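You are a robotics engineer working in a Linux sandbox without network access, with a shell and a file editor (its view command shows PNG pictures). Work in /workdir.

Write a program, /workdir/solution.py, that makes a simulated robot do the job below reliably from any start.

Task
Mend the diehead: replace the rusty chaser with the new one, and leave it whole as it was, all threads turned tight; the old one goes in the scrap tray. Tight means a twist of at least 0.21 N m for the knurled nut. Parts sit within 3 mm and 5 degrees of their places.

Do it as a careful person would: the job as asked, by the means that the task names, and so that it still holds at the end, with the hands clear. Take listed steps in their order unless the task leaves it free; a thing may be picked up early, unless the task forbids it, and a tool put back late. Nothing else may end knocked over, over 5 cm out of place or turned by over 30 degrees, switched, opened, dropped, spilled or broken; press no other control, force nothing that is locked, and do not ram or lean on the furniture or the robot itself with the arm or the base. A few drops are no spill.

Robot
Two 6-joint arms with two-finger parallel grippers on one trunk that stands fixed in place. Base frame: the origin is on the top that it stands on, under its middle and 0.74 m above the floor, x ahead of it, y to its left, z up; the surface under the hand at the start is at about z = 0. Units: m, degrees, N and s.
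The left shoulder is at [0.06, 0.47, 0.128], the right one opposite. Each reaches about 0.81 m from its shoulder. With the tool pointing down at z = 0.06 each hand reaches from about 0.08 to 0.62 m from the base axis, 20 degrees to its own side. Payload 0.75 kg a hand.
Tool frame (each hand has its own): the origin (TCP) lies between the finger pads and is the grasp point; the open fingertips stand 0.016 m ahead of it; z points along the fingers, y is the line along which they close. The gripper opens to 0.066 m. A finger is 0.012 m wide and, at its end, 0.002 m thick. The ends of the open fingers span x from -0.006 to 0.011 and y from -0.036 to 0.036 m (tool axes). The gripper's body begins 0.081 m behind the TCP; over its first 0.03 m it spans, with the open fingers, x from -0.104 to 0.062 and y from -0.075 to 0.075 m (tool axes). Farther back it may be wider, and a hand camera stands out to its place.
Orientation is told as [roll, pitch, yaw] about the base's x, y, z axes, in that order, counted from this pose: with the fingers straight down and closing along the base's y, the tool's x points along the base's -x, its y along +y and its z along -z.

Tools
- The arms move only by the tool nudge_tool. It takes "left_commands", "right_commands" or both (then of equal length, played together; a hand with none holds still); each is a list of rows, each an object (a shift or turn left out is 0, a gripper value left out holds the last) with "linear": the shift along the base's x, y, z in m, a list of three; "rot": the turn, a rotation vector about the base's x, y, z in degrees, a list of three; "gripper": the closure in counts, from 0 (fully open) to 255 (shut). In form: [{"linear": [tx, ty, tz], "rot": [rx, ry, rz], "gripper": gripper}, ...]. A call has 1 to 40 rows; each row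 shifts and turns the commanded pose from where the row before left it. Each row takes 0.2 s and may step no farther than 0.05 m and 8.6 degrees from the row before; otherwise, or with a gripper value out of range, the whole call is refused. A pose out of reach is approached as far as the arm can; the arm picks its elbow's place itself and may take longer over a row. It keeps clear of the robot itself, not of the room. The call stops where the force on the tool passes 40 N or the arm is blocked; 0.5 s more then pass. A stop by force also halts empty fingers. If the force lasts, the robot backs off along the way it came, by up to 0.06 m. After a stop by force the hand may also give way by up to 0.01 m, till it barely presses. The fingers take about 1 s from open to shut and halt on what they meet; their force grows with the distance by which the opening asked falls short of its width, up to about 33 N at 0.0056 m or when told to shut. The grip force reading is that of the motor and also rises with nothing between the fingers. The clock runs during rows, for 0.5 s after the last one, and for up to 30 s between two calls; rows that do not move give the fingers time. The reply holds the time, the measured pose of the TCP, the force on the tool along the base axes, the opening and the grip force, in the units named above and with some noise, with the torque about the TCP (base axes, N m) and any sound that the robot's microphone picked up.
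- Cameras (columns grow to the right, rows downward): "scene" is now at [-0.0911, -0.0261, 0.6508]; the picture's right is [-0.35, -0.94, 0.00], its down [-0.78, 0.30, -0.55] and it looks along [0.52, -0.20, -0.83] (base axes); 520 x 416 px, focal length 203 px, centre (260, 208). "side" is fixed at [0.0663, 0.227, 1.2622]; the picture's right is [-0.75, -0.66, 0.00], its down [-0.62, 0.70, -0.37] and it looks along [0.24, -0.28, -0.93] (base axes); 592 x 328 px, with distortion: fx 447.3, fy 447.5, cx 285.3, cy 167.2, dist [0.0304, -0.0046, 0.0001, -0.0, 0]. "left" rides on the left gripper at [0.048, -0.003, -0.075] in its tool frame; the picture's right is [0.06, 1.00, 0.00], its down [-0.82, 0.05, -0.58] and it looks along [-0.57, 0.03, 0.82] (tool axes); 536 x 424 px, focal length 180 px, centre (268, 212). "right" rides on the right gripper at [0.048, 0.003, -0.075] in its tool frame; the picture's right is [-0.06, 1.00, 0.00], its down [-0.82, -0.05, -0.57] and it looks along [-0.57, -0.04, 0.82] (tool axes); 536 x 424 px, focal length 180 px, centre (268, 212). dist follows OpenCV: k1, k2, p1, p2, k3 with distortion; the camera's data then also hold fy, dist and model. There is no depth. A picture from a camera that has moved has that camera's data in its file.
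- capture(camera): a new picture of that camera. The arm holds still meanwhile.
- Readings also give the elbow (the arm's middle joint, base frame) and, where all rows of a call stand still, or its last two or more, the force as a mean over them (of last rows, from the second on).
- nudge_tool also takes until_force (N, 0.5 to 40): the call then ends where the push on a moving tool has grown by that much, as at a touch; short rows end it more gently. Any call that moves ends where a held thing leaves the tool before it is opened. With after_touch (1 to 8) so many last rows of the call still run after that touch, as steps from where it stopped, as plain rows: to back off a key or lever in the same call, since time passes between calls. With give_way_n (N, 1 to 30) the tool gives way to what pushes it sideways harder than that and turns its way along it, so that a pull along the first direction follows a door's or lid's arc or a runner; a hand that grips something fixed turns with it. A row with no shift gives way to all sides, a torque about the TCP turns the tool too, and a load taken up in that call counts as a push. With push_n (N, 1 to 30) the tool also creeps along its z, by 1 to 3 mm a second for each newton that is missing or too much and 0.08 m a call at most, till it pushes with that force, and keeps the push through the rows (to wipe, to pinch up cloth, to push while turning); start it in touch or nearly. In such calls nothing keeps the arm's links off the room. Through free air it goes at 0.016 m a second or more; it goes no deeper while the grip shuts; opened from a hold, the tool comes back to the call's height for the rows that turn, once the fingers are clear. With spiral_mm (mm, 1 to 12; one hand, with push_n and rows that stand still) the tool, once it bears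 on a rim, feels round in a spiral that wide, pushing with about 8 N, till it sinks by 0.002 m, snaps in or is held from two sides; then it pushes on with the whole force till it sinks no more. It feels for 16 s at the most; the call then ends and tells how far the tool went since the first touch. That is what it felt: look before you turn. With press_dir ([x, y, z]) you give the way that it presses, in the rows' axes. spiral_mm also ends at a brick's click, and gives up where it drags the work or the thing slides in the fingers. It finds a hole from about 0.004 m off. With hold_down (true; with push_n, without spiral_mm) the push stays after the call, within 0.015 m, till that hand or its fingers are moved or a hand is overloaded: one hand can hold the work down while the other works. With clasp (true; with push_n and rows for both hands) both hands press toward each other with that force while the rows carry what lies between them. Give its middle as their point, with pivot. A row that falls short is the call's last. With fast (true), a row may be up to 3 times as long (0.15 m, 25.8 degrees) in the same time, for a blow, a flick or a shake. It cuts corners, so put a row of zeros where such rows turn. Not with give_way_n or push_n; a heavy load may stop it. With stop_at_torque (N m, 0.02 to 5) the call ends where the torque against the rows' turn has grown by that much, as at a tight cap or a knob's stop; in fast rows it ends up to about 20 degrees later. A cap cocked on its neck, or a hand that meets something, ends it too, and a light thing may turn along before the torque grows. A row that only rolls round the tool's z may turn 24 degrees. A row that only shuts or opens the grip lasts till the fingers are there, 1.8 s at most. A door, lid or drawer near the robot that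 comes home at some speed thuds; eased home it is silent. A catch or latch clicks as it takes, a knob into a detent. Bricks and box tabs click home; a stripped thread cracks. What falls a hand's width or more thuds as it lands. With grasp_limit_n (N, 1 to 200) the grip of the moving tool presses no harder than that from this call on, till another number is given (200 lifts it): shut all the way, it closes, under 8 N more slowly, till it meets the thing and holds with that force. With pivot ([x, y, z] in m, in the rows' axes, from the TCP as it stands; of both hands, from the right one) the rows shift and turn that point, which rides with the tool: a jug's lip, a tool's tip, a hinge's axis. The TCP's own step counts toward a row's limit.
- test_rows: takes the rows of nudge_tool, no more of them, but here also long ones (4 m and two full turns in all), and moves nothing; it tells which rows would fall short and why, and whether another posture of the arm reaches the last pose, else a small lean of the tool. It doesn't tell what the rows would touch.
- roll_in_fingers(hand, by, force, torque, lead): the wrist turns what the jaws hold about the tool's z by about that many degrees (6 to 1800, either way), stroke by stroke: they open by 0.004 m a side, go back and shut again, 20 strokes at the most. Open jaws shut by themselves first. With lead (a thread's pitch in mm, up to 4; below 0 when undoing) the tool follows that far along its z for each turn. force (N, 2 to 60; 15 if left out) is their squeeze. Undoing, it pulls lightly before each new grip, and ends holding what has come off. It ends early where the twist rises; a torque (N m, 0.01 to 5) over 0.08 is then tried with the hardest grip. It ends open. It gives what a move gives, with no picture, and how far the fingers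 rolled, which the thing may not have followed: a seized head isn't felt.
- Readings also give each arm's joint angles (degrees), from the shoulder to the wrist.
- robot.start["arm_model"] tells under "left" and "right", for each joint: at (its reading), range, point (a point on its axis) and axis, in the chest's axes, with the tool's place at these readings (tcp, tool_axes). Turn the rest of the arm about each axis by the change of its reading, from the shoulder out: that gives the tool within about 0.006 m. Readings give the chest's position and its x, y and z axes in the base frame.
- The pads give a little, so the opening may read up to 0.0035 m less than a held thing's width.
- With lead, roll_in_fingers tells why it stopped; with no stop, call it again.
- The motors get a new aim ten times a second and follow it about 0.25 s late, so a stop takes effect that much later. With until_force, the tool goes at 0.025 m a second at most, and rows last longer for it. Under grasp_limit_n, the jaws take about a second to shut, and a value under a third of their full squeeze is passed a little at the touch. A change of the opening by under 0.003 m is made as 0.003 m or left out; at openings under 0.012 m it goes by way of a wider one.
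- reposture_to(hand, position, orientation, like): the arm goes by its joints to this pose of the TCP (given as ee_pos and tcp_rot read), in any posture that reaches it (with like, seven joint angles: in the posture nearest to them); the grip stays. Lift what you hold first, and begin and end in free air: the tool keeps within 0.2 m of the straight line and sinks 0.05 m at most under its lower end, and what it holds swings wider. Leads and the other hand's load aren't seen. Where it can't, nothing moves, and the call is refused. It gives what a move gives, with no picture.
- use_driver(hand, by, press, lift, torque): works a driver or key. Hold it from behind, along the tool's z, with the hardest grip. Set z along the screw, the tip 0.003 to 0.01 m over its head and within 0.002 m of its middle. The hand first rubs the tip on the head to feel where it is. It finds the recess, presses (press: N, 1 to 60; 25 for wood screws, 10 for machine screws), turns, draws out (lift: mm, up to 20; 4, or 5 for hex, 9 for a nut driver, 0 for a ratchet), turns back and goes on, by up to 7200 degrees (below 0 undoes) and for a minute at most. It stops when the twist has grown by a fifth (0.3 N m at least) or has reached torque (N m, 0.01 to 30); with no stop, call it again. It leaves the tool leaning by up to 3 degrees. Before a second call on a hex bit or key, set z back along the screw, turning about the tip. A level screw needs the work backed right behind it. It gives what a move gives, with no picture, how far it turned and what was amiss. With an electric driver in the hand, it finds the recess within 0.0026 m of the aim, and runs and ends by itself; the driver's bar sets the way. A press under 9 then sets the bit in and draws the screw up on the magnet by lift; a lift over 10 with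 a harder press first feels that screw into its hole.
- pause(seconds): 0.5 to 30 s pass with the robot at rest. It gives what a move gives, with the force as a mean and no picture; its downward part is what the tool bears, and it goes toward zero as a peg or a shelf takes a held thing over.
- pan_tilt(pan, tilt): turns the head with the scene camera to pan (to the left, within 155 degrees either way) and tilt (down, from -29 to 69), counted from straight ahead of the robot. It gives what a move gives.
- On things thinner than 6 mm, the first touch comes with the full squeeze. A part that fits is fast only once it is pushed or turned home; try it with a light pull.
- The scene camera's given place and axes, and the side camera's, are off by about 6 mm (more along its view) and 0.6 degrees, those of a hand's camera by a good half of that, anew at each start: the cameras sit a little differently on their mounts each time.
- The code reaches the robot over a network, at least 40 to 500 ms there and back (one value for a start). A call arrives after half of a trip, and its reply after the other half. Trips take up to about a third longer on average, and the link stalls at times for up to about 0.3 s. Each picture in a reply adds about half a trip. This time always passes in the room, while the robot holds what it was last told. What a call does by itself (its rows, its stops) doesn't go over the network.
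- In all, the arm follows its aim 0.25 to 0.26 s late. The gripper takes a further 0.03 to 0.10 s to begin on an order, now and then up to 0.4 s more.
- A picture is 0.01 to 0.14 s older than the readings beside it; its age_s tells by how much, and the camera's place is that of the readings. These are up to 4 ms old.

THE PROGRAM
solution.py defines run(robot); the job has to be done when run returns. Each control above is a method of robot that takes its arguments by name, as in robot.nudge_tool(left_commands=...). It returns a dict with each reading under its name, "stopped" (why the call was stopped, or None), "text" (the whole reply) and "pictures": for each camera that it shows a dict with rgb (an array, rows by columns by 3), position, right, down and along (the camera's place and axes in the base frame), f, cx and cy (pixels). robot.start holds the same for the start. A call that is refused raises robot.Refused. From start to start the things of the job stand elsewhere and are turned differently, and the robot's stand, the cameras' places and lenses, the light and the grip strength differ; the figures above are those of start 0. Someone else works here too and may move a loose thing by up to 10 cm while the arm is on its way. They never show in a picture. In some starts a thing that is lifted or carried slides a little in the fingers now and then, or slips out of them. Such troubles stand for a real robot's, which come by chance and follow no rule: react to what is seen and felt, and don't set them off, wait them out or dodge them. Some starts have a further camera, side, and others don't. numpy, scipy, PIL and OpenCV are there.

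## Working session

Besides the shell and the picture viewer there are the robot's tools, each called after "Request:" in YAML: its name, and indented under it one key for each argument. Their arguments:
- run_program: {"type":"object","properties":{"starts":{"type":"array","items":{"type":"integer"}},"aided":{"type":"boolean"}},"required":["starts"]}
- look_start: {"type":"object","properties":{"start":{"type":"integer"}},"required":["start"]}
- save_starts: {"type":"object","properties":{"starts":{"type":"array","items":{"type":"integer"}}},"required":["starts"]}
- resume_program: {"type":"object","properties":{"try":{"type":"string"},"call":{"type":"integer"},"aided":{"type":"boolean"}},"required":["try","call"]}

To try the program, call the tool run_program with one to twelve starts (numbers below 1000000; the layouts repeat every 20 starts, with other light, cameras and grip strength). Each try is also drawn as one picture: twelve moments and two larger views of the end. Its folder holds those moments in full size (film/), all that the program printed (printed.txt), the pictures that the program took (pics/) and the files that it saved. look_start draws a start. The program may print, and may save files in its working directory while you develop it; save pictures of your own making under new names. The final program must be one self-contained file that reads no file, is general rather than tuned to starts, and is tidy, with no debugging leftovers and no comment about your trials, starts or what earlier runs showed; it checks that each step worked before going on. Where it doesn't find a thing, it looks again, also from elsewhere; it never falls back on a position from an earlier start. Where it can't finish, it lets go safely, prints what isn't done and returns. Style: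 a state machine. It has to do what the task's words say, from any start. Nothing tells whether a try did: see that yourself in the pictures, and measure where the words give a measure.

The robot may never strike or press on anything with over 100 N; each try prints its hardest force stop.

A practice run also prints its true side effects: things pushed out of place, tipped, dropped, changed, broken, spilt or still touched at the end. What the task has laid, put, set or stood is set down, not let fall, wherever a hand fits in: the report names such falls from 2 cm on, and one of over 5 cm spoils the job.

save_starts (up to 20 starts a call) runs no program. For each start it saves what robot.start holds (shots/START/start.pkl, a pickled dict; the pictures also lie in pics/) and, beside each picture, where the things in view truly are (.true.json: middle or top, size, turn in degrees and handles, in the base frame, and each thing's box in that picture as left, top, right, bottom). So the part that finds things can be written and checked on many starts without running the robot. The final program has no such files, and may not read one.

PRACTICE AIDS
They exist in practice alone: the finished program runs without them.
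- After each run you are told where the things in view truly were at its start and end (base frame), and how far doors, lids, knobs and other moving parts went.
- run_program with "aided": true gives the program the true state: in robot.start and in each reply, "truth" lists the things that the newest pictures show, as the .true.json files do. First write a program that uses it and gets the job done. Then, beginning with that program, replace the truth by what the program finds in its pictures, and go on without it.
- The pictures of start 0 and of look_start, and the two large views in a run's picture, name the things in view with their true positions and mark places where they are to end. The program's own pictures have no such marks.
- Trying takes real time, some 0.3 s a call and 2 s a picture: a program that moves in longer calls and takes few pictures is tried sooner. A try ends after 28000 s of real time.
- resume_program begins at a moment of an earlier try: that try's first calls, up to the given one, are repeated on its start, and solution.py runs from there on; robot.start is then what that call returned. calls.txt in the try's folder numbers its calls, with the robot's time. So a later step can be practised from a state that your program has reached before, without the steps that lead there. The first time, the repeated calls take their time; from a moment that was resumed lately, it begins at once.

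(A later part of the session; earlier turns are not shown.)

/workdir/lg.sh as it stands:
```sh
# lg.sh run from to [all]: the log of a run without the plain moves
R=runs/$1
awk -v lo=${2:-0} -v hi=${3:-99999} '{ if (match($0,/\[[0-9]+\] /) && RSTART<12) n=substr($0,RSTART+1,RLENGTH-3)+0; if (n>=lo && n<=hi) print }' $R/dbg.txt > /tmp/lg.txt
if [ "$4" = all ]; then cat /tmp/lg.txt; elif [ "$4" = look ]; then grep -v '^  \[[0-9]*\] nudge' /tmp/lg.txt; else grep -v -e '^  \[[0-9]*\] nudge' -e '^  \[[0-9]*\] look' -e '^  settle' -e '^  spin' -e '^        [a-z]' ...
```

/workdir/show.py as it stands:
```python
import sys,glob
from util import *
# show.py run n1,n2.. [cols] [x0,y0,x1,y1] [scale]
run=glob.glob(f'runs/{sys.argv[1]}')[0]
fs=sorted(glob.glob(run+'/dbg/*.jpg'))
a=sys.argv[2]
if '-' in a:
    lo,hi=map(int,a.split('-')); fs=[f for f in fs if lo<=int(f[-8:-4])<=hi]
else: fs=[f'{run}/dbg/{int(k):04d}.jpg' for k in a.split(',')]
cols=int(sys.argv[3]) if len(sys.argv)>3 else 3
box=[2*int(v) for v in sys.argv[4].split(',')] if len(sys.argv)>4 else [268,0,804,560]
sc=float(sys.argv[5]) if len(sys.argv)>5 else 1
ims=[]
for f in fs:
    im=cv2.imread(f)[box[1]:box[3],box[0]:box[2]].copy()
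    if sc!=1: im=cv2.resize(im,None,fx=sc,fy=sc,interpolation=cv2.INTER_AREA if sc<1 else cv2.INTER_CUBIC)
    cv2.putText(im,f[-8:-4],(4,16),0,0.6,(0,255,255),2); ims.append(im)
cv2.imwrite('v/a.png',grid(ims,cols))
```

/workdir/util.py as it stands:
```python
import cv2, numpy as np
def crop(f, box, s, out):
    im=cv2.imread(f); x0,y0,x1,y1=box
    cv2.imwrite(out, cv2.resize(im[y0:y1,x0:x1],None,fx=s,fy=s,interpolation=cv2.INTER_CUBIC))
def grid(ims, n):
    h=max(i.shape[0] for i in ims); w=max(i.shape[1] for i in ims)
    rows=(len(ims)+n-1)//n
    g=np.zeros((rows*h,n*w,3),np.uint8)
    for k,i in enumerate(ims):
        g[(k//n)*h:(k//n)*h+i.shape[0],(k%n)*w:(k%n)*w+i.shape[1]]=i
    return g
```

Request:
run_program:
  starts: [15,16,18,19,17,1,2,14]
  aided: true

```text
start 15: the program ran to its end; ended at 1538 s after 655 calls; force stops 0; side effects: none; picture: runs/025_start15/film.png
truly, at the start (base frame, m): chaser middle [0.381, -0.043, 0.045], turned 45.0 degrees; new chaser middle [0.267, -0.05, 0.015], turned 50.0 degrees; die head cover middle [0.357, -0.067, 0.07], turned -90.0 degrees; pipe guide middle [0.357, -0.067, 0.077], turned -90.0 degrees; knurled nut middle [0.357, -0.022, 0.086], turned -90.0 degrees; knurled nut middle [0.357, -0.112, 0.086], turned -90.0 degrees; scrap tray top [0.393, -0.25, 0.004], turned -81.0 degrees; planet pin middle [0.25, 0.135, 0.036], turned -90.0 degrees; stop rod middle [0.424, 0.15, 0.059], turned -90.0 degrees; planet pin middle [0.25, 0.182, 0.036], turned -90.0 degrees; taper shank middle [0.337, 0.19, 0.047], turned -90.0 degrees; planet pin middle [0.25, 0.229, 0.036], turned -90.0 degrees; sun gear spindle middle [0.424, 0.23, 0.058], turned -90.0 degrees; scrap tray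 middle [0.393, -0.25, 0.015], turned -81.0 degrees; blue banded die middle [0.27, -0.36, 0.011], turned -90.0 degrees; blue ringed tap middle [0.337, -0.444, 0.064], turned -90.0 degrees
truly, at the end (base frame, m): chaser middle [0.381, -0.091, 0.045], turned -45.0 degrees; chaser middle [0.381, -0.043, 0.045], turned 45.0 degrees; new chaser middle [0.333, -0.043, 0.045], turned 135.0 degrees; die head cover middle [0.357, -0.067, 0.07], turned -90.0 degrees; pipe guide middle [0.358, -0.066, 0.077], turned -90.0 degrees; knurled nut middle [0.357, -0.022, 0.086], turned 109.0 degrees; knurled nut middle [0.357, -0.112, 0.086], turned -114.0 degrees; rusty chaser middle [0.395, -0.251, 0.019], turned 99.0 degrees; scrap tray top [0.393, -0.25, 0.004], turned -81.0 degrees; red ringed tap middle [0.272, -0.444, 0.054], turned -90.0 degrees; blue ringed tap middle [0.337, -0.444, 0.064], turned -90.0 degrees; flanged bush middle [0.25, 0.396, 0.021], turned -90.0 degrees; thrust collar middle [0.25, 0.338, 0.016], turned -90.0 degrees; rod buffer middle [0.25, 0.282, 0.023], turned -90.0 degrees; blue banded die middle [0.27, -0.36, 0.011], turned -90.0 degrees; planet pin middle [0.25, 0.229, 0.036], turned -90.0 degrees
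[655] Done: the new chaser is in, the die head is whole and the rusty chaser is in the scrap tray.
[655] END None t=1538 cpu=32

start 16: the program ran to its end; ended at 1266 s after 661 calls; force stops 0; side effects: none; picture: runs/025_start16/film.png
truly, at the start (base frame, m): chaser middle [0.331, -0.041, 0.045], turned -45.0 degrees; chaser middle [0.331, 0.007, 0.045], turned 45.0 degrees; new chaser middle [0.195, 0.047, 0.015], turned -88.0 degrees; chaser middle [0.283, -0.041, 0.045], turned -135.0 degrees; die head cover middle [0.307, -0.017, 0.07], turned -90.0 degrees; pipe guide middle [0.307, -0.017, 0.077], turned -90.0 degrees; knurled nut middle [0.307, 0.028, 0.086], turned -90.0 degrees; knurled nut middle [0.307, -0.062, 0.086], turned -90.0 degrees; scrap tray top [0.188, -0.177, 0.004], turned -68.0 degrees; stop rod middle [0.374, 0.2, 0.059], turned -90.0 degrees; taper shank middle [0.287, 0.24, 0.047], turned -90.0 degrees; sun gear spindle middle [0.374, 0.28, 0.058], turned -90.0 degrees; planet pin middle [0.2, 0.185, 0.036], turned -90.0 degrees; scrap tray middle [0.188, -0.177, 0.015], turned -68.0 degrees; planet pin middle [0.2, 0.232, 0.036], turned -90.0 degrees; red banded die middle [0.294, -0.31, 0.007], turned -90.0 degrees
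truly, at the end (base frame, m): chaser middle [0.331, -0.041, 0.045], turned -45.0 degrees; chaser middle [0.331, 0.007, 0.045], turned 45.0 degrees; new chaser middle [0.283, 0.007, 0.045], turned 135.0 degrees; die head cover middle [0.307, -0.017, 0.07], turned -90.0 degrees; pipe guide middle [0.307, -0.016, 0.077], turned -90.0 degrees; knurled nut middle [0.307, 0.028, 0.086], turned 109.0 degrees; knurled nut middle [0.307, -0.062, 0.086], turned -129.0 degrees; rusty chaser middle [0.189, -0.173, 0.019], turned 112.0 degrees; scrap tray top [0.188, -0.177, 0.004], turned -68.0 degrees; blue ringed tap middle [0.287, -0.394, 0.064], turned -90.0 degrees; red ringed tap middle [0.222, -0.394, 0.054], turned -90.0 degrees; yellow ringed tap middle [0.352, -0.394, 0.049], turned -90.0 degrees; rod buffer middle [0.2, 0.332, 0.023], turned -90.0 degrees; planet pin middle [0.2, 0.279, 0.036], turned -90.0 degrees; thrust collar middle [0.2, 0.388, 0.016], turned -90.0 degrees; taper shank middle [0.287, 0.24, 0.047], turned -90.0 degrees
[661] Done: the new chaser is in, the die head is whole and the rusty chaser is in the scrap tray.
[661] END None t=1266 cpu=33

start 18: the program ran to its end; ended at 1302 s after 611 calls; force stops 0; side effects: none; picture: runs/025_start18/film.png
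truly, at the start (base frame, m): chaser middle [0.331, 0.107, 0.045], turned 45.0 degrees; new chaser middle [0.304, 0.208, 0.015], turned 115.0 degrees; die head cover middle [0.307, 0.083, 0.07], turned -90.0 degrees; pipe guide middle [0.307, 0.083, 0.077], turned -90.0 degrees; knurled nut middle [0.307, 0.128, 0.086], turned -90.0 degrees; knurled nut middle [0.307, 0.038, 0.086], turned -90.0 degrees; scrap tray top [0.302, -0.075, 0.004], turned -91.0 degrees; stop rod middle [0.374, 0.3, 0.059], turned -90.0 degrees; sun gear spindle middle [0.374, 0.38, 0.058], turned -90.0 degrees; scrap tray middle [0.302, -0.075, 0.015], turned -91.0 degrees; taper shank middle [0.287, 0.34, 0.047], turned -90.0 degrees; tapping head leaflet middle [0.615, 0.518, 0.133], turned -90.0 degrees; red banded die middle [0.295, -0.21, 0.007], turned -90.0 degrees; gear kit board middle [0.312, 0.518, 0.014], turned -90.0 degrees; carrier plate middle [0.327, 0.533, 0.022], turned -90.0 degrees; blue banded die middle [0.22, -0.21, 0.011], turned -90.0 degrees
truly, at the end (base frame, m): chaser middle [0.331, 0.059, 0.045], turned -45.0 degrees; chaser middle [0.331, 0.107, 0.045], turned 45.0 degrees; new chaser middle [0.283, 0.107, 0.045], turned 135.0 degrees; die head cover middle [0.307, 0.083, 0.07], turned -90.0 degrees; pipe guide middle [0.307, 0.084, 0.077], turned -90.0 degrees; knurled nut middle [0.307, 0.128, 0.086], turned 176.0 degrees; knurled nut middle [0.307, 0.038, 0.086], turned 172.0 degrees; rusty chaser middle [0.292, -0.05, 0.019], turned 89.0 degrees; scrap tray top [0.302, -0.075, 0.004], turned -91.0 degrees; blue ringed tap middle [0.287, -0.294, 0.064], turned -90.0 degrees; red ringed tap middle [0.222, -0.294, 0.054], turned -90.0 degrees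; taper shank middle [0.287, 0.34, 0.047], turned -90.0 degrees; planet pin middle [0.2, 0.379, 0.036], turned -90.0 degrees; planet pin middle [0.2, 0.332, 0.036], turned -90.0 degrees; planet pin middle [0.2, 0.285, 0.036], turned -90.0 degrees; rod buffer middle [0.2, 0.432, 0.023], turned -90.0 degrees
[611] Done: the new chaser is in, the die head is whole and the rusty chaser is in the scrap tray.
[611] END None t=1302 cpu=32

start 19: the program ran to its end; ended at 1243 s after 632 calls; force stops 0; side effects: none; picture: runs/025_start19/film.png
truly, at the start (base frame, m): chaser middle [0.381, 0.109, 0.045], turned -45.0 degrees; chaser middle [0.381, 0.157, 0.045], turned 45.0 degrees; new chaser middle [0.311, 0.226, 0.015], turned -124.0 degrees; die head cover middle [0.357, 0.133, 0.07], turned -90.0 degrees; pipe guide middle [0.357, 0.133, 0.077], turned -90.0 degrees; knurled nut middle [0.357, 0.178, 0.086], turned -90.0 degrees; knurled nut middle [0.357, 0.088, 0.086], turned -90.0 degrees; scrap tray top [0.443, -0.043, 0.004], turned -72.0 degrees; blue ringed tap middle [0.337, -0.244, 0.064], turned -90.0 degrees; green ringed tap middle [0.467, -0.244, 0.061], turned -90.0 degrees; yellow ringed tap middle [0.402, -0.244, 0.049], turned -90.0 degrees; tap set leaflet middle [0.666, -0.432, 0.133], turned -90.0 degrees; red ringed tap middle [0.272, -0.244, 0.054], turned -90.0 degrees; draining block middle [0.37, -0.244, 0.014], turned -90.0 degrees; planet pin middle [0.25, 0.335, 0.036], turned -90.0 degrees; stop rod middle [0.424, 0.35, 0.059], turned -90.0 degrees
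truly, at the end (base frame, m): chaser middle [0.381, 0.109, 0.045], turned -45.0 degrees; chaser middle [0.381, 0.157, 0.045], turned 45.0 degrees; new chaser middle [0.333, 0.157, 0.045], turned 135.0 degrees; chaser middle [0.333, 0.109, 0.045], turned -135.0 degrees; die head cover middle [0.357, 0.133, 0.07], turned -90.0 degrees; pipe guide middle [0.358, 0.133, 0.077], turned -90.0 degrees; knurled nut middle [0.357, 0.178, 0.086], turned -168.0 degrees; knurled nut middle [0.357, 0.088, 0.086], turned 179.0 degrees; rusty chaser middle [0.439, -0.071, 0.019], turned 108.0 degrees; scrap tray top [0.443, -0.043, 0.004], turned -72.0 degrees; planet pin middle [0.25, 0.335, 0.036], turned -90.0 degrees; planet pin middle [0.25, 0.382, 0.036], turned -90.0 degrees; planet pin middle [0.25, 0.429, 0.036], turned -90.0 degrees; red ringed tap middle [0.272, -0.244, 0.054], turned -90.0 degrees; taper shank middle [0.337, 0.39, 0.047], turned -90.0 degrees; blue ringed tap middle [0.337, -0.244, 0.064], turned -90.0 degrees
[632] Done: the new chaser is in, the die head is whole and the rusty chaser is in the scrap tray.
[632] END None t=1243 cpu=32

start 17: the program ran to its end; ended at 1101 s after 365 calls; force stops 0; side effects: none; picture: runs/025_start17/film.png
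truly, at the start (base frame, m): chaser middle [0.381, 0.007, 0.045], turned 45.0 degrees; new chaser middle [0.481, -0.005, 0.015], turned -18.0 degrees; die head cover middle [0.357, -0.017, 0.07], turned -90.0 degrees; pipe guide middle [0.357, -0.017, 0.077], turned -90.0 degrees; knurled nut middle [0.357, 0.028, 0.086], turned -90.0 degrees; knurled nut middle [0.357, -0.062, 0.086], turned -90.0 degrees; scrap tray top [0.439, -0.195, 0.004], turned -81.0 degrees; planet pin middle [0.25, 0.185, 0.036], turned -90.0 degrees; stop rod middle [0.424, 0.2, 0.059], turned -90.0 degrees; planet pin middle [0.25, 0.232, 0.036], turned -90.0 degrees; taper shank middle [0.337, 0.24, 0.047], turned -90.0 degrees; scrap tray middle [0.439, -0.195, 0.015], turned -81.0 degrees; planet pin middle [0.25, 0.279, 0.036], turned -90.0 degrees; blue banded die middle [0.27, -0.31, 0.011], turned -90.0 degrees; red banded die middle [0.344, -0.31, 0.007], turned -90.0 degrees; blue ringed tap middle [0.337, -0.394, 0.064], turned -90.0 degrees
truly, at the end (base frame, m): chaser middle [0.381, -0.041, 0.045], turned -45.0 degrees; chaser middle [0.381, 0.007, 0.045], turned 45.0 degrees; new chaser middle [0.481, -0.005, 0.015], turned -18.0 degrees; chaser middle [0.333, -0.041, 0.045], turned -135.0 degrees; die head cover middle [0.357, -0.017, 0.071], turned -90.0 degrees; pipe guide middle [0.289, -0.165, 0.014], turned -90.0 degrees; knurled nut middle [0.361, -0.013, 0.07], turned 3.0 degrees; knurled nut middle [0.357, -0.062, 0.086], turned -90.0 degrees; rusty chaser middle [0.333, 0.007, 0.045], turned 135.0 degrees; scrap tray top [0.439, -0.195, 0.004], turned -81.0 degrees; red ringed tap middle [0.272, -0.394, 0.054], turned -90.0 degrees; blue ringed tap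 middle [0.337, -0.394, 0.064], turned -90.0 degrees; rod buffer middle [0.25, 0.332, 0.023], turned -90.0 degrees; planet pin middle [0.25, 0.279, 0.036], turned -90.0 degrees; thrust collar middle [0.25, 0.388, 0.016], turned -90.0 degrees; flanged bush middle [0.25, 0.446, 0.021], turned -90.0 degrees
[160] remove_nuts: the left hand was stopped: stopped in row 2 (left hand): the held thing left the tool; the commanded pose is now the measured one
[160] LOST left nut last [ 1. 42.] [([1.0, 42.0, 113.0], 35.0, 0), ([0.0, -45.0, 86.0], -90.0, 0)]
[185] remove_nuts: the fallen left nut is out of reach
[185] LOST left nut last [10. 11.] [([4.0, 4.0, 70.0], 3.0, 149), ([0.0, -45.0, 86.0], -90.0, 0)]
[207] remove_nuts: the fallen left nut is out of reach
[207] LOST left nut last [-12. -17.] [([4.0, 4.0, 70.0], 3.0, 149), ([0.0, -45.0, 86.0], -90.0, 0)]
[229] remove_nuts: the fallen left nut is out of reach
[229] LOST left nut last [-10.  -7.] [([4.0, 4.0, 70.0], 3.0, 149), ([0.0, -45.0, 86.0], -90.0, 0)]
[251] remove_nuts: the fallen left nut is out of reach
[251] LOST left nut last [ 9. -2.] [([4.0, 4.0, 70.0], 3.0, 149), ([0.0, -45.0, 86.0], -90.0, 0)]
[273] remove_nuts: the fallen left nut is out of reach
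[273] LOST left nut last [ 0. 13.] [([4.0, 4.0, 70.0], 3.0, 149), ([0.0, -45.0, 86.0], -90.0, 0)]
[295] remove_nuts: the fallen left nut is out of reach
[295] LOST left nut last [-11.  -5.] [([4.0, 4.0, 70.0], 3.0, 149), ([0.0, -45.0, 86.0], -90.0, 0)]
[317] remove_nuts: the fallen left nut is out of reach
[317] LOST left nut last [-11.  -6.] [([4.0, 4.0, 70.0], 3.0, 149), ([0.0, -45.0, 86.0], -90.0, 0)]
[339] remove_nuts: the fallen left nut is out of reach
[339] LOST left nut last [-10.  -5.] [([4.0, 4.0, 70.0], 3.0, 149), ([0.0, -45.0, 86.0], -90.0, 0)]
[361] remove_nuts: the fallen left nut is out of reach
[365] Not done: the cover isn't fitted to the mended die head.
[365] Not done: the pipe guide isn't fitted to the mended die head.
[365] Not done: the left nut isn't fitted to the mended die head.
[365] Not done: the right nut isn't fitted to the mended die head.
[365] Not done: the rusty chaser isn't in the scrap tray.
[365] Not done: the new chaser isn't fitted to the mended die head.
[365] END None t=1101 cpu=226

start 1: the program ran to its end; ended at 1302 s after 651 calls; force stops 0; side effects: none; picture: runs/025_start1/film.png
truly, at the start (base frame, m): chaser middle [0.381, -0.041, 0.045], turned -45.0 degrees; chaser middle [0.381, 0.007, 0.045], turned 45.0 degrees; new chaser middle [0.414, 0.11, 0.015], turned -137.0 degrees; die head cover middle [0.357, -0.017, 0.07], turned -90.0 degrees; pipe guide middle [0.357, -0.017, 0.077], turned -90.0 degrees; knurled nut middle [0.357, 0.028, 0.086], turned -90.0 degrees; knurled nut middle [0.357, -0.062, 0.086], turned -90.0 degrees; scrap tray top [0.269, -0.188, 0.004], turned -77.0 degrees; stop rod middle [0.424, 0.2, 0.059], turned -90.0 degrees; planet pin middle [0.25,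 0.185, 0.036], turned -90.0 degrees; taper shank middle [0.337, 0.24, 0.047], turned -90.0 degrees; planet pin middle [0.25, 0.232, 0.036], turned -90.0 degrees; sun gear spindle middle [0.424, 0.28, 0.058], turned -90.0 degrees; planet pin middle [0.25, 0.279, 0.036], turned -90.0 degrees; scrap tray middle [0.269, -0.188, 0.015], turned -77.0 degrees; rod buffer middle [0.25, 0.332, 0.023], turned -90.0 degrees
truly, at the end (base frame, m): chaser middle [0.381, -0.041, 0.045], turned -45.0 degrees; chaser middle [0.38, 0.007, 0.045], turned 45.0 degrees; new chaser middle [0.333, 0.007, 0.045], turned 135.0 degrees; die head cover middle [0.357, -0.017, 0.07], turned -90.0 degrees; pipe guide middle [0.357, -0.017, 0.077], turned -90.0 degrees; knurled nut middle [0.357, 0.028, 0.086], turned 111.0 degrees; knurled nut middle [0.357, -0.062, 0.086], turned 89.0 degrees; rusty chaser middle [0.271, -0.188, 0.019], turned 104.0 degrees; scrap tray top [0.269, -0.188, 0.004], turned -77.0 degrees; red ringed tap middle [0.272, -0.394, 0.054], turned -90.0 degrees; blue ringed tap middle [0.337, -0.394, 0.064], turned -90.0 degrees; planet pin middle [0.25, 0.279, 0.036], turned -90.0 degrees; rod buffer middle [0.25, 0.332, 0.023], turned -90.0 degrees; thrust collar middle [0.25, 0.388, 0.016], turned -90.0 degrees; flanged bush middle [0.25, 0.446, 0.021], turned -90.0 degrees; planet pin middle [0.25, 0.232, 0.036], turned -90.0 degrees
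[651] Done: the new chaser is in, the die head is whole and the rusty chaser is in the scrap tray.
[651] END None t=1302 cpu=32

start 2: the program ran to its end; ended at 1439 s after 621 calls; force stops 0; side effects: none; picture: runs/025_start2/film.png
truly, at the start (base frame, m): chaser middle [0.381, -0.041, 0.045], turned -45.0 degrees; chaser middle [0.381, 0.007, 0.045], turned 45.0 degrees; new chaser middle [0.212, 0.079, 0.015], turned 116.0 degrees; die head cover middle [0.357, -0.017, 0.07], turned -90.0 degrees; pipe guide middle [0.357, -0.017, 0.077], turned -90.0 degrees; knurled nut middle [0.357, 0.028, 0.086], turned -90.0 degrees; knurled nut middle [0.357, -0.062, 0.086], turned -90.0 degrees; scrap tray top [0.393, -0.191, 0.004], turned -98.0 degrees; stop rod middle [0.424, 0.2, 0.059], turned -90.0 degrees; planet pin middle [0.25, 0.185, 0.036], turned -90.0 degrees; taper shank middle [0.337, 0.24, 0.047], turned -90.0 degrees; planet pin middle [0.25, 0.232, 0.036], turned -90.0 degrees; sun gear spindle middle [0.424, 0.28, 0.058], turned -90.0 degrees; planet pin middle [0.25, 0.279, 0.036], turned -90.0 degrees; scrap tray middle [0.393, -0.191, 0.015], turned -98.0 degrees; blue ringed tap middle [0.337, -0.394, 0.064], turned -90.0 degrees
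truly, at the end (base frame, m): chaser middle [0.381, -0.041, 0.045], turned -45.0 degrees; new chaser middle [0.333, 0.008, 0.045], turned 135.0 degrees; die head cover middle [0.357, -0.017, 0.07], turned -90.0 degrees; pipe guide middle [0.357, -0.017, 0.077], turned -90.0 degrees; knurled nut middle [0.357, 0.028, 0.086], turned 113.0 degrees; knurled nut middle [0.357, -0.062, 0.086], turned 134.0 degrees; rusty chaser middle [0.393, -0.19, 0.019], turned 82.0 degrees; scrap tray top [0.393, -0.191, 0.004], turned -98.0 degrees; red ringed tap middle [0.272, -0.394, 0.054], turned -90.0 degrees; blue ringed tap middle [0.337, -0.394, 0.064], turned -90.0 degrees; rod buffer middle [0.25, 0.332, 0.023], turned -90.0 degrees; planet pin middle [0.25, 0.279, 0.036], turned -90.0 degrees; thrust collar middle [0.25, 0.388, 0.016], turned -90.0 degrees; flanged bush middle [0.25, 0.446, 0.021], turned -90.0 degrees; blue banded die middle [0.27, -0.31, 0.011], turned -90.0 degrees; planet pin middle [0.25, 0.232, 0.036], turned -90.0 degrees
[621] Done: the new chaser is in, the die head is whole and the rusty chaser is in the scrap tray.
[621] END None t=1439 cpu=33

start 14: the program ran to its end; ended at 1327 s after 629 calls; force stops 0; side effects: none; picture: runs/025_start14/film.png
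truly, at the start (base frame, m): chaser middle [0.381, -0.041, 0.045], turned -45.0 degrees; chaser middle [0.381, 0.007, 0.045], turned 45.0 degrees; new chaser middle [0.337, 0.114, 0.015], turned -21.0 degrees; die head cover middle [0.357, -0.017, 0.07], turned -90.0 degrees; pipe guide middle [0.357, -0.017, 0.077], turned -90.0 degrees; knurled nut middle [0.357, 0.028, 0.086], turned -90.0 degrees; knurled nut middle [0.357, -0.062, 0.086], turned -90.0 degrees; scrap tray top [0.318, -0.196, 0.004], turned -98.0 degrees; stop rod middle [0.424, 0.2, 0.059], turned -90.0 degrees; planet pin middle [0.25, 0.185, 0.036], turned -90.0 degrees; taper shank middle [0.337, 0.24, 0.047], turned -90.0 degrees; planet pin middle [0.25, 0.232, 0.036], turned -90.0 degrees; scrap tray middle [0.318, -0.196, 0.015], turned -98.0 degrees; planet pin middle [0.25, 0.279, 0.036], turned -90.0 degrees; sun gear spindle middle [0.424, 0.28, 0.058], turned -90.0 degrees; red banded die middle [0.344, -0.31, 0.007], turned -90.0 degrees
truly, at the end (base frame, m): chaser middle [0.381, -0.041, 0.045], turned -45.0 degrees; new chaser middle [0.333, 0.007, 0.045], turned 135.0 degrees; die head cover middle [0.356, -0.017, 0.07], turned -90.0 degrees; pipe guide middle [0.357, -0.017, 0.077], turned -89.0 degrees; knurled nut middle [0.357, 0.028, 0.086], turned 117.0 degrees; knurled nut middle [0.357, -0.062, 0.086], turned 108.0 degrees; rusty chaser middle [0.318, -0.194, 0.019], turned 82.0 degrees; scrap tray top [0.318, -0.196, 0.004], turned -98.0 degrees; red ringed tap middle [0.272, -0.394, 0.054], turned -90.0 degrees; blue ringed tap middle [0.337, -0.394, 0.064], turned -90.0 degrees; planet pin middle [0.25, 0.279, 0.036], turned -90.0 degrees; rod buffer middle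 [0.25, 0.332, 0.023], turned -90.0 degrees; thrust collar middle [0.25, 0.388, 0.016], turned -90.0 degrees; planet pin middle [0.25, 0.232, 0.036], turned -90.0 degrees; flanged bush middle [0.25, 0.446, 0.021], turned -90.0 degrees; blue banded die middle [0.27, -0.31, 0.011], turned -90.0 degrees
[629] Done: the new chaser is in, the die head is whole and the rusty chaser is in the scrap tray.
[629] END None t=1327 cpu=32
```

```bash
cd /workdir && W=260 sh lg.sh 025_start17 140 232 all | cut -c1-260 | grep -v '^  \[[0-9]*\] nudge.*t=.* [lr] ' ; W=220 sh lg.sh 025_start17 150 161 all; ls runs/025_start17/dbg | sed -n '40,90p' | grep jpg | tr '\n' ' '
```

```text
  spin 286/286 drift [-0.   1.3 -5.6] lean [-0.5  0.6] twist 0.02
  [143] look l [ -0.  46. 106.] d [ 0.1 -0.1 -0. ] [-0. -0.  0.] diehe:43/44 cover:60/69 leftn:40/40 right:31/33
        left nut [ 0.  45.  71.8]  yaw -0.0 | err [ 0.  0. -0.] Tyaw -176.0 Ttilt 0
  settle 1 [ 0.4  0.6 -0.3] [-0.  -0.1  0.2]
  * [146] hold left nut left [ 1.2  0.  35.1] [0. 0.] w=0.0286 g=33.0 q=[  56.   38.   56.   -0.   86. -143.]
  spin -286/-286 drift [1.6 0.8 1. ] lean [-0.5  0.6] twist -0.03
  spin 286/286 drift [-0.1 -1.6 -3.8] lean [-0.7  0.7] twist -0.01
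  [151] look l [ -0.  45. 104.] d [0.  0.  0.1] [ 0. -0.  0.] diehe:44/44 cover:59/68 leftn:40/40 right:32/32
        left nut [ 0.  45.  72.7]  yaw -0.0 | err [ 0.  0. -0.] Tyaw 109.0 Ttilt 0
  settle 1 [0.1 0.6 0.9] [ 0.1  0.1 -0. ]
  * [154] hold left nut left [ 0.9  0.  35.5] [-0.1  0. ] w=0.0286 g=32.6 q=[  56.   38.   55.   -0.   87. -143.]
  spin -286/-286 drift [ 1.6 -0.2  0.8] lean [-0.7  0.5] twist -0.04
  * [156] dip [-0.  42.4 78.7][-0.8  0. ][0.6, -1.5, -1.8]
  [158] look l [  1.  43. 129.] d [-0.1  0.1 -0.1] [-0.1  0.   0. ] diehe:28/33 cover:74/76 right:7/7 leftn:21/23
       held left nut slide [-0.1  0.   0.1] [ 0.  -0.2  0. ] | err [-1. -0.  0.] Tyaw 35.0 Ttilt 0
  * [159] spot left nut base [132. 160.] yaw -119
  STOP [160] stopped in row 2 (left hand): the held thing left the tool; the commanded pose is now the measured one [-0.2, 0.7, 0.6] [-0.02, 0.05, 0.02]
!! [160] remove_nuts: the left hand was stopped: stopped in row 2 (left hand): the held thing left the tool; the commanded pose is now the measured one
CK 160 lost left nut
!! [160] LOST left nut last [ 1. 42.] [([1.0, 42.0, 113.0], 35.0, 0), ([0.0, -45.0, 86.0], -90.0, 0)]
  [162] look l [-18.  70. 147.] d [-0.2  0.4  0.2] [ 0.1 -0.  -0.1] diehe:56/58 cover:76/87 right:40/40 leftn:1/40
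        left nut [ 0.  45.  66.2]  yaw -0.0 | err [-4. 41. 16.] Tyaw 3.0 Ttilt 149
  * [162] sits left nut False
  [164] look l [-17.  67. 192.] d [-0.3  0.1  0.2] [ 0.  0. -0.] diehe:62/65 cover:90/107 right:40/40
  [166] look l [-26.  36. 189.] d [-0.3 -0.  -0.3] [-0.  -0.   0.1] diehe:71/74 cover:90/103 right:40/40
  [168] look l [ -5.  33. 190.] d [ 0.   0.1 -0.1] [-0.1  0.   0.1] diehe:65/79 cover:93/106 right:36/36
  [170] look l [ 18.  68. 188.] d [0.3 0.6 0.4] [ 0.1  0.1 -0. ] diehe:63/64 cover:94/111 right:40/40
  [172] look l [ 26.  52. 192.] d [0.1 0.3 0.3] [-0.  -0.1 -0.1] diehe:69/72 cover:89/105 right:40/40
  * [172] survey steel cpu 9.7 n=3 [ 5.  4. 70.] t152 s0.27 f0.30 o0.6; [-2.  0. 47.] t14 s0.20 f0.28 o0.8; [ -5. 235.  12.] t76 s-0.02 f-0.15 o0.0; [-39. 204.  12.] t76 s-0.03 f-0.16 o0.0; [ 23. 205.  12.] t76 s-0.03 f-0.16 o0.0; [ 7.  2. 74.] t145 s0.12 f0.2
  [175] look r [ -9. -21. 194.] d [ 0.1 -1.  -0.1] [-0.  0. -0.] diehe:69/77 cover:98/111 right:40/40
  [177] look r [ 20. -28. 194.] d [-0.6 -0.6 -0.2] [-0.1  0.1  0. ] diehe:68/73 cover:100/112 right:40/40
  [179] look r [ 25. -28. 190.] d [-0.4  0.2 -0.2] [-0.  -0.  -0.1] diehe:58/67 cover:87/97 right:40/40
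  [181] look r [-24.  -4. 201.] d [-0.3 -0.7 -0. ] [-0.   0.  -0.1] diehe:63/76 cover:97/107 right:39/40
  [183] look r [ -3.  -8. 194.] d [-0.1  0.9 -0.3] [ 0.1  0.1 -0. ] diehe:74/85 cover:104/109 right:40/40
  * [183] survey steel cpu 6.9 n=2 [ 5.  4. 69.] t155 s0.23 f0.29 o1.0; [-2. -2. 48.] t11 s0.17 f0.23 o0.4; [-4.  0. 70.] t81 s0.11 f0.45 o0.6;
  * [183] examine True left nut mid [ 5.  4. 69.] tilt 155 z [-0.29 -0.31 -0.9 ] x [ 0.85 -0.52 -0.09] seated False | err [ 1.  0. -1.] Tyaw 3.0 Ttilt 149
  * [183] seek left nut mid [ 5.  4. 69.] tilt 155 z [-0.29 -0.31 -0.9 ] x [ 0.85 -0.52 -0.09] seated False | err [ 1.  0. -1.] Tyaw 3.0 Ttilt 149
!! [185] remove_nuts: the fallen left nut is out of reach
CK 185 lost left nut
!! [185] LOST left nut last [10. 11.] [([4.0, 4.0, 70.0], 3.0, 149), ([0.0, -45.0, 86.0], -90.0, 0)]
  [187] look r [-11. -23. 189.] d [ 0.3 -0.6  0. ] [ 0. -0.  0.] diehe:69/75 cover:101/110 right:40/40
  [189] look r [ 20. -26. 189.] d [-0.2 -0.4 -0.2] [-0.1  0.1  0. ] diehe:66/72 cover:97/110 right:40/40
  [191] look r [ 26. -30. 192.] d [-0.  -1.2  0.2] [-0.1 -0.  -0.1] diehe:57/67 cover:87/97 right:40/40
  [193] look r [-27.  -2. 188.] d [-0.1 -0.6  0.2] [ 0. -0. -0.] diehe:60/72 cover:95/111 right:40/40
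  [195] look r [ -2.  -8. 188.] d [-0.2  0.8 -0.3] [ 0.   0.1 -0. ] diehe:71/84 cover:104/110 right:40/40
  * [195] survey steel cpu 13.3 n=1 [ 3.  6. 69.] t67 s0.10 f0.44 o1.0; [-10. -47. 120.] t54 s-0.04 f-0.32 o0.6; [ 1.  0. 92.] t146 s0.08 f0.18 o1.0; [-6. 50. 82.] t58 s-0.03 f-0.43 o1.0; [ 151. -215.   45.] t42 s0.02 f0.13 o0.4; [143.  17.  36.] t117 s-0.00 f
  [197] look r [-11. -20. 193.] d [ 0.4 -0.6  0.1] [ 0. -0. -0.] diehe:69/75 cover:98/110 right:40/40
  [199] look r [ 20. -27. 197.] d [-0.4  0.5 -0.1] [-0.   0.1  0. ] diehe:66/74 cover:102/111 right:40/40
  [201] look r [ 24. -27. 191.] d [-0.3  0.4 -0. ] [ 0.  -0.  -0.1] diehe:57/66 cover:88/97 right:40/40
  [203] look r [-28.  -3. 195.] d [-0.2 -1.1  0.3] [-0.1  0.  -0.1] diehe:62/72 cover:97/109 right:40/40
  [205] look r [ -2.  -3. 190.] d [ 0.1  2.7 -0.6] [0.3 0.1 0.1] diehe:71/82 cover:106/111 right:40/40
  * [205] survey steel cpu 9.0 n=1 [-4.  1. 69.] t83 s0.11 f0.40 o1.0; [ 3.  5. 82.] t116 s0.09 f0.20 o1.0; [ 3.  4. 52.] t19 s0.16 f0.21 o0.6; [-2. -2. 21.] t44 s-0.07 f-0.29 o0.2;
  * [205] examine True left nut mid [-4.  1. 69.] tilt 83 z [0.41 0.91 0.11] x [-0.48  0.32 -0.82] seated False | err [-8. -3. -1.] Tyaw 3.0 Ttilt 149
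  * [205] seek left nut mid [-4.  1. 69.] tilt 83 z [0.41 0.91 0.11] x [-0.48  0.32 -0.82] seated False | err [-8. -3. -1.] Tyaw 3.0 Ttilt 149
!! [207] remove_nuts: the fallen left nut is out of reach
CK 207 lost left nut
!! [207] LOST left nut last [-12. -17.] [([4.0, 4.0, 70.0], 3.0, 149), ([0.0, -45.0, 86.0], -90.0, 0)]
  [209] look r [-19. -29. 189.] d [ 0.5 -0.2  0.2] [ 0. -0.  0.] diehe:67/71 cover:98/111 right:40/40
  [211] look r [ 12. -21. 189.] d [-0.2 -0.5 -0.1] [-0.   0.1  0. ] diehe:67/74 cover:101/110 right:40/40
  [213] look r [ 21. -21. 190.] d [-0.1  0.5 -0.1] [ 0.   0.  -0.1] diehe:57/68 cover:88/98 right:38/40
  [215] look r [-34.   4. 188.] d [ 0.1 -0.5  0.3] [ 0. -0. -0.] diehe:60/71 cover:100/112 right:36/36
  [217] look r [-10.   1. 191.] d [-0.1  1.9 -0.4] [0.2 0.1 0.1] diehe:76/81 cover:105/113 right:40/40
  * [217] survey steel cpu 11.8 n=1 [-4.  1. 68.] t83 s0.10 f0.40 o1.0; [ -1. -44. 124.] t55 s-0.04 f-0.28 o0.4; [ 149. -210.   48.] t35 s0.03 f0.18 o0.4; [124.   2.  42.] t31 s-0.01 f-0.13 o0.4; [ 5.  8. 80.] t125 s0.08 f0.28 o1.0; [109. 196.  13.] t76 s-0.01
  [219] look r [-19. -25. 193.] d [ 0.8 -0.3  0.3] [ 0.  -0.1  0. ] diehe:67/73 cover:100/111 right:40/40
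  [221] look r [ 12. -22. 195.] d [-0.4 -0.3 -0.2] [-0.1  0.1  0. ] diehe:69/75 cover:101/110 right:40/40
  [223] look r [ 19. -34. 192.] d [ 0.2 -1.4  0.1] [-0.1 -0.  -0. ] diehe:57/70 cover:93/98 right:37/40
  [225] look r [-35.   7. 196.] d [-0.2  0.1 -0.1] [ 0.   0.1 -0. ] diehe:70/75 cover:95/112 right:34/34
  [227] look r [ -9.   2. 192.] d [-0.1  2.6 -0.7] [0.3 0.1 0.1] diehe:77/82 cover:107/113 right:40/40
  * [227] survey steel cpu 9.4 n=1 [ 3.  5. 70.] t65 s0.12 f0.48 o1.0; [ 2.  4. 52.] t19 s0.12 f0.17 o0.4; [-1.  2. 90.] t143 s0.09 f0.23 o1.0; [-0. -2. 31.] t130 s-0.08 f-0.00 o0.4;
  * [227] examine True left nut mid [ 3.  5. 70.] tilt 65 z [0.67 0.62 0.42] x [ 0.6  -0.78  0.19] seated False | err [-1.  1.  0.] Tyaw 3.0 Ttilt 149
  * [227] seek left nut mid [ 3.  5. 70.] tilt 65 z [0.67 0.62 0.42] x [ 0.6  -0.78  0.19] seated False | err [-1.  1.  0.] Tyaw 3.0 Ttilt 149
!! [229] remove_nuts: the fallen left nut is out of reach
CK 229 lost left nut
!! [229] LOST left nut last [-10.  -7.] [([4.0, 4.0, 70.0], 3.0, 149), ([0.0, -45.0, 86.0], -90.0, 0)]
  [231] look r [-10. -25. 189.] d [ 0.2 -0.6 -0. ] [-0. -0. -0.] diehe:67/74 cover:102/111 right:40/40
  [150] nudge 37  t=387.2 l [0.356, 0.028, 0.1056] [-0.4, -0.8, 160.9] F[2.9, -3.8, -0.2] M[-0.07, -0.05, -0.01] w=0.0476 g=0.0
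  spin 286/286 drift [-0.1 -1.6 -3.8] lean [-0.7  0.7] twist -0.01
  [151] look l [ -0.  45. 104.] d [0.  0.  0.1] [ 0. -0.  0.] diehe:44/44 cover:59/68 leftn:40/40 right:32/32
        left nut [ 0.  45.  72.7]  yaw -0.0 | err [ 0.  0. -0.] Tyaw 109.0 Ttilt 0
  [152] nudge 2  t=389.1 l [0.3565, 0.0283, 0.111] [0.0, 0.0, 160.6] F[4.4, -5.8, 1.4] M[0.05, 0.12, 0.0] w=0.0476 g=0.0
  settle 1 [0.1 0.6 0.9] [ 0.1  0.1 -0. ]
  [153] nudge 1  t=390.2 l [0.3563, 0.0286, 0.1095] [-0.1, -0.1, 160.6] F[-0.5, 0.7, -0.6] M[-0.09, -0.01, -0.01] w=0.0476 g=0.1
  [154] nudge 1  t=391.8 l [0.3556, 0.0279, 0.1096] [-0.1, 0.0, 160.6] F[1.5, -2.1, -0.3] M[-0.24, 0.21, 0.01] w=0.0286 g=32.6
  * [154] hold left nut left [ 0.9  0.  35.5] [-0.1  0. ] w=0.0286 g=32.6 q=[  56.   38.   55.   -0.   87. -143.]
  [155] nudge 37  t=400.1 l [0.3572, 0.0277, 0.1104] [0.6, -0.4, 86.8] F[0.0, -1.3, 4.2] M[0.09, 0.04, -0.04] w=0.0286 g=33.1
  spin -286/-286 drift [ 1.6 -0.2  0.8] lean [-0.7  0.5] twist -0.04
  [156] nudge 6  t=402.3 l [0.3569, 0.026, 0.1156] [0.7, 0.1, 86.8] F[0.6, -1.5, -1.8] M[-0.1, -0.02, -0.02] w=0.0286 g=32.7
  * [156] dip [-0.  42.4 78.7][-0.8  0. ][0.6, -1.5, -1.8]
  [157] nudge 5  t=404.3 l [0.3573, 0.0255, 0.1303] [0.6, 0.3, 86.8] F[-1.2, 2.1, -2.8] M[-0.07, -0.06, -0.01] w=0.0286 g=33.6
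  [158] look l [  1.  43. 129.] d [-0.1  0.1 -0.1] [-0.1  0.   0. ] diehe:28/33 cover:74/76 right:7/7 leftn:21/23
       held left nut slide [-0.1  0.   0.1] [ 0.  -0.2  0. ] | err [-1. -0.  0.] Tyaw 35.0 Ttilt 0
  * [159] spot left nut base [132. 160.] yaw -119
  [160] nudge 2  t=407.7 l [0.3579, 0.0255, 0.1536] [0.5, 0.2, 87.0] F[-0.2, 0.7, 0.6] M[-0.02, 0.05, 0.02] w=0.0 g=26.4
  STOP [160] stopped in row 2 (left hand): the held thing left the tool; the commanded pose is now the measured one [-0.2, 0.7, 0.6] [-0.02, 0.05, 0.02]
!! [160] remove_nuts: the left hand was stopped: stopped in row 2 (left hand): the held thing left the tool; the commanded pose is now the measured one
CK 160 lost left nut
!! [160] LOST left nut last [ 1. 42.] [([1.0, 42.0, 113.0], 35.0, 0), ([0.0, -45.0, 86.0], -90.0, 0)]
  [161] nudge 20  t=412.6 l [0.3388, 0.052, 0.1481] [0.6, 0.0, -57.2] F[3.5, -4.9, 0.9] M[0.12, 0.08, 0.0] w=0.066 g=0.0
0048.jpg 0050.jpg 0054.jpg 0057.jpg 0069.jpg 0074.jpg 0080.jpg 0084.jpg 0087.jpg 0094.jpg 0109.jpg 0118.jpg 0126.jpg 0134.jpg 0143.jpg 0151.jpg 0158.jpg 0162.jpg 0164.jpg 0166.jpg 0168.jpg 0170.jpg 0172.jpg 0175.jpg 0177.jpg 
```

```bash
cd /workdir && python3 show.py 025_start17 164,166,168,170,175,177,179,181 4 200,90,340,230 1.4; grep -h -E 'left the|isn.t where|LOST|slide' runs/02[345]_start*/dbg.txt | grep -v 'held.*slide' | cut -c1-200 | head -40
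```

```text
  STOP [142] stopped in row 5 (left hand): the held thing left the tool; the commanded pose is now the measured one [0.3, -1.2, -2.2] [-0.03, -0.11, 0.02]
!! [142] remove_nuts: the left hand was stopped: stopped in row 5 (left hand): the held thing left the tool; the commanded pose is now the measured one
  STOP [511] stopped in row 4 (right hand): the held thing left the tool; the commanded pose is now the measured one [1.1, 0.0, -2.1] [0.05, -0.05, -0.02]
!! [511] fit_nuts: the right hand was stopped: stopped in row 4 (right hand): the held thing left the tool; the commanded pose is now the measured one
!! [513] LOST right nut last [-204. -246.] [([0.0, 45.0, 86.0], 95.0, 0), ([-146.0, -226.0, 20.0], 167.0, 180)]
!! [356] fit_new_chaser: the new chaser isn't where it was
!! [822] find_teeth: the new chaser isn't where it was
  STOP [58] stopped in row 6 (left hand): the held thing left the tool; the commanded pose is now the measured one [0.4, -1.4, -2.2] [-0.1, -0.05, 0.02]
!! [58] remove_guide: the left hand was stopped: stopped in row 6 (left hand): the held thing left the tool; the commanded pose is now the measured one
!! [61] LOST pipe guide last [-1.  2.] [([0.0, 0.0, 77.0], -89.0, 0)]
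  STOP [72] stopped in row 9 (left hand): the held thing left the tool; the commanded pose is now the measured one [-1.6, 2.9, -1.3] [-0.09, 0.0, 0.0]
!! [72] remove_guide: the left hand was stopped: stopped in row 9 (left hand): the held thing left the tool; the commanded pose is now the measured one
!! [75] LOST pipe guide last [0. 0.] [([0.0, 0.0, 77.0], -89.0, 0)]
!! [417] fit_nuts: the left nut isn't where it was
!! [420] LOST left nut last [-21. 127.] [([-115.0, 141.0, 13.0], -44.0, 76), ([20.0, -195.0, 20.0], -15.0, 0)]
  STOP [160] stopped in row 2 (left hand): the held thing left the tool; the commanded pose is now the measured one [-0.2, 0.7, 0.6] [-0.02, 0.05, 0.02]
!! [160] remove_nuts: the left hand was stopped: stopped in row 2 (left hand): the held thing left the tool; the commanded pose is now the measured one
!! [160] LOST left nut last [ 1. 42.] [([1.0, 42.0, 113.0], 35.0, 0), ([0.0, -45.0, 86.0], -90.0, 0)]
!! [185] LOST left nut last [10. 11.] [([4.0, 4.0, 70.0], 3.0, 149), ([0.0, -45.0, 86.0], -90.0, 0)]
!! [207] LOST left nut last [-12. -17.] [([4.0, 4.0, 70.0], 3.0, 149), ([0.0, -45.0, 86.0], -90.0, 0)]
!! [229] LOST left nut last [-10.  -7.] [([4.0, 4.0, 70.0], 3.0, 149), ([0.0, -45.0, 86.0], -90.0, 0)]
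!! [251] LOST left nut last [ 9. -2.] [([4.0, 4.0, 70.0], 3.0, 149), ([0.0, -45.0, 86.0], -90.0, 0)]
!! [273] LOST left nut last [ 0. 13.] [([4.0, 4.0, 70.0], 3.0, 149), ([0.0, -45.0, 86.0], -90.0, 0)]
!! [295] LOST left nut last [-11.  -5.] [([4.0, 4.0, 70.0], 3.0, 149), ([0.0, -45.0, 86.0], -90.0, 0)]
!! [317] LOST left nut last [-11.  -6.] [([4.0, 4.0, 70.0], 3.0, 149), ([0.0, -45.0, 86.0], -90.0, 0)]
!! [339] LOST left nut last [-10.  -5.] [([4.0, 4.0, 70.0], 3.0, 149), ([0.0, -45.0, 86.0], -90.0, 0)]
```

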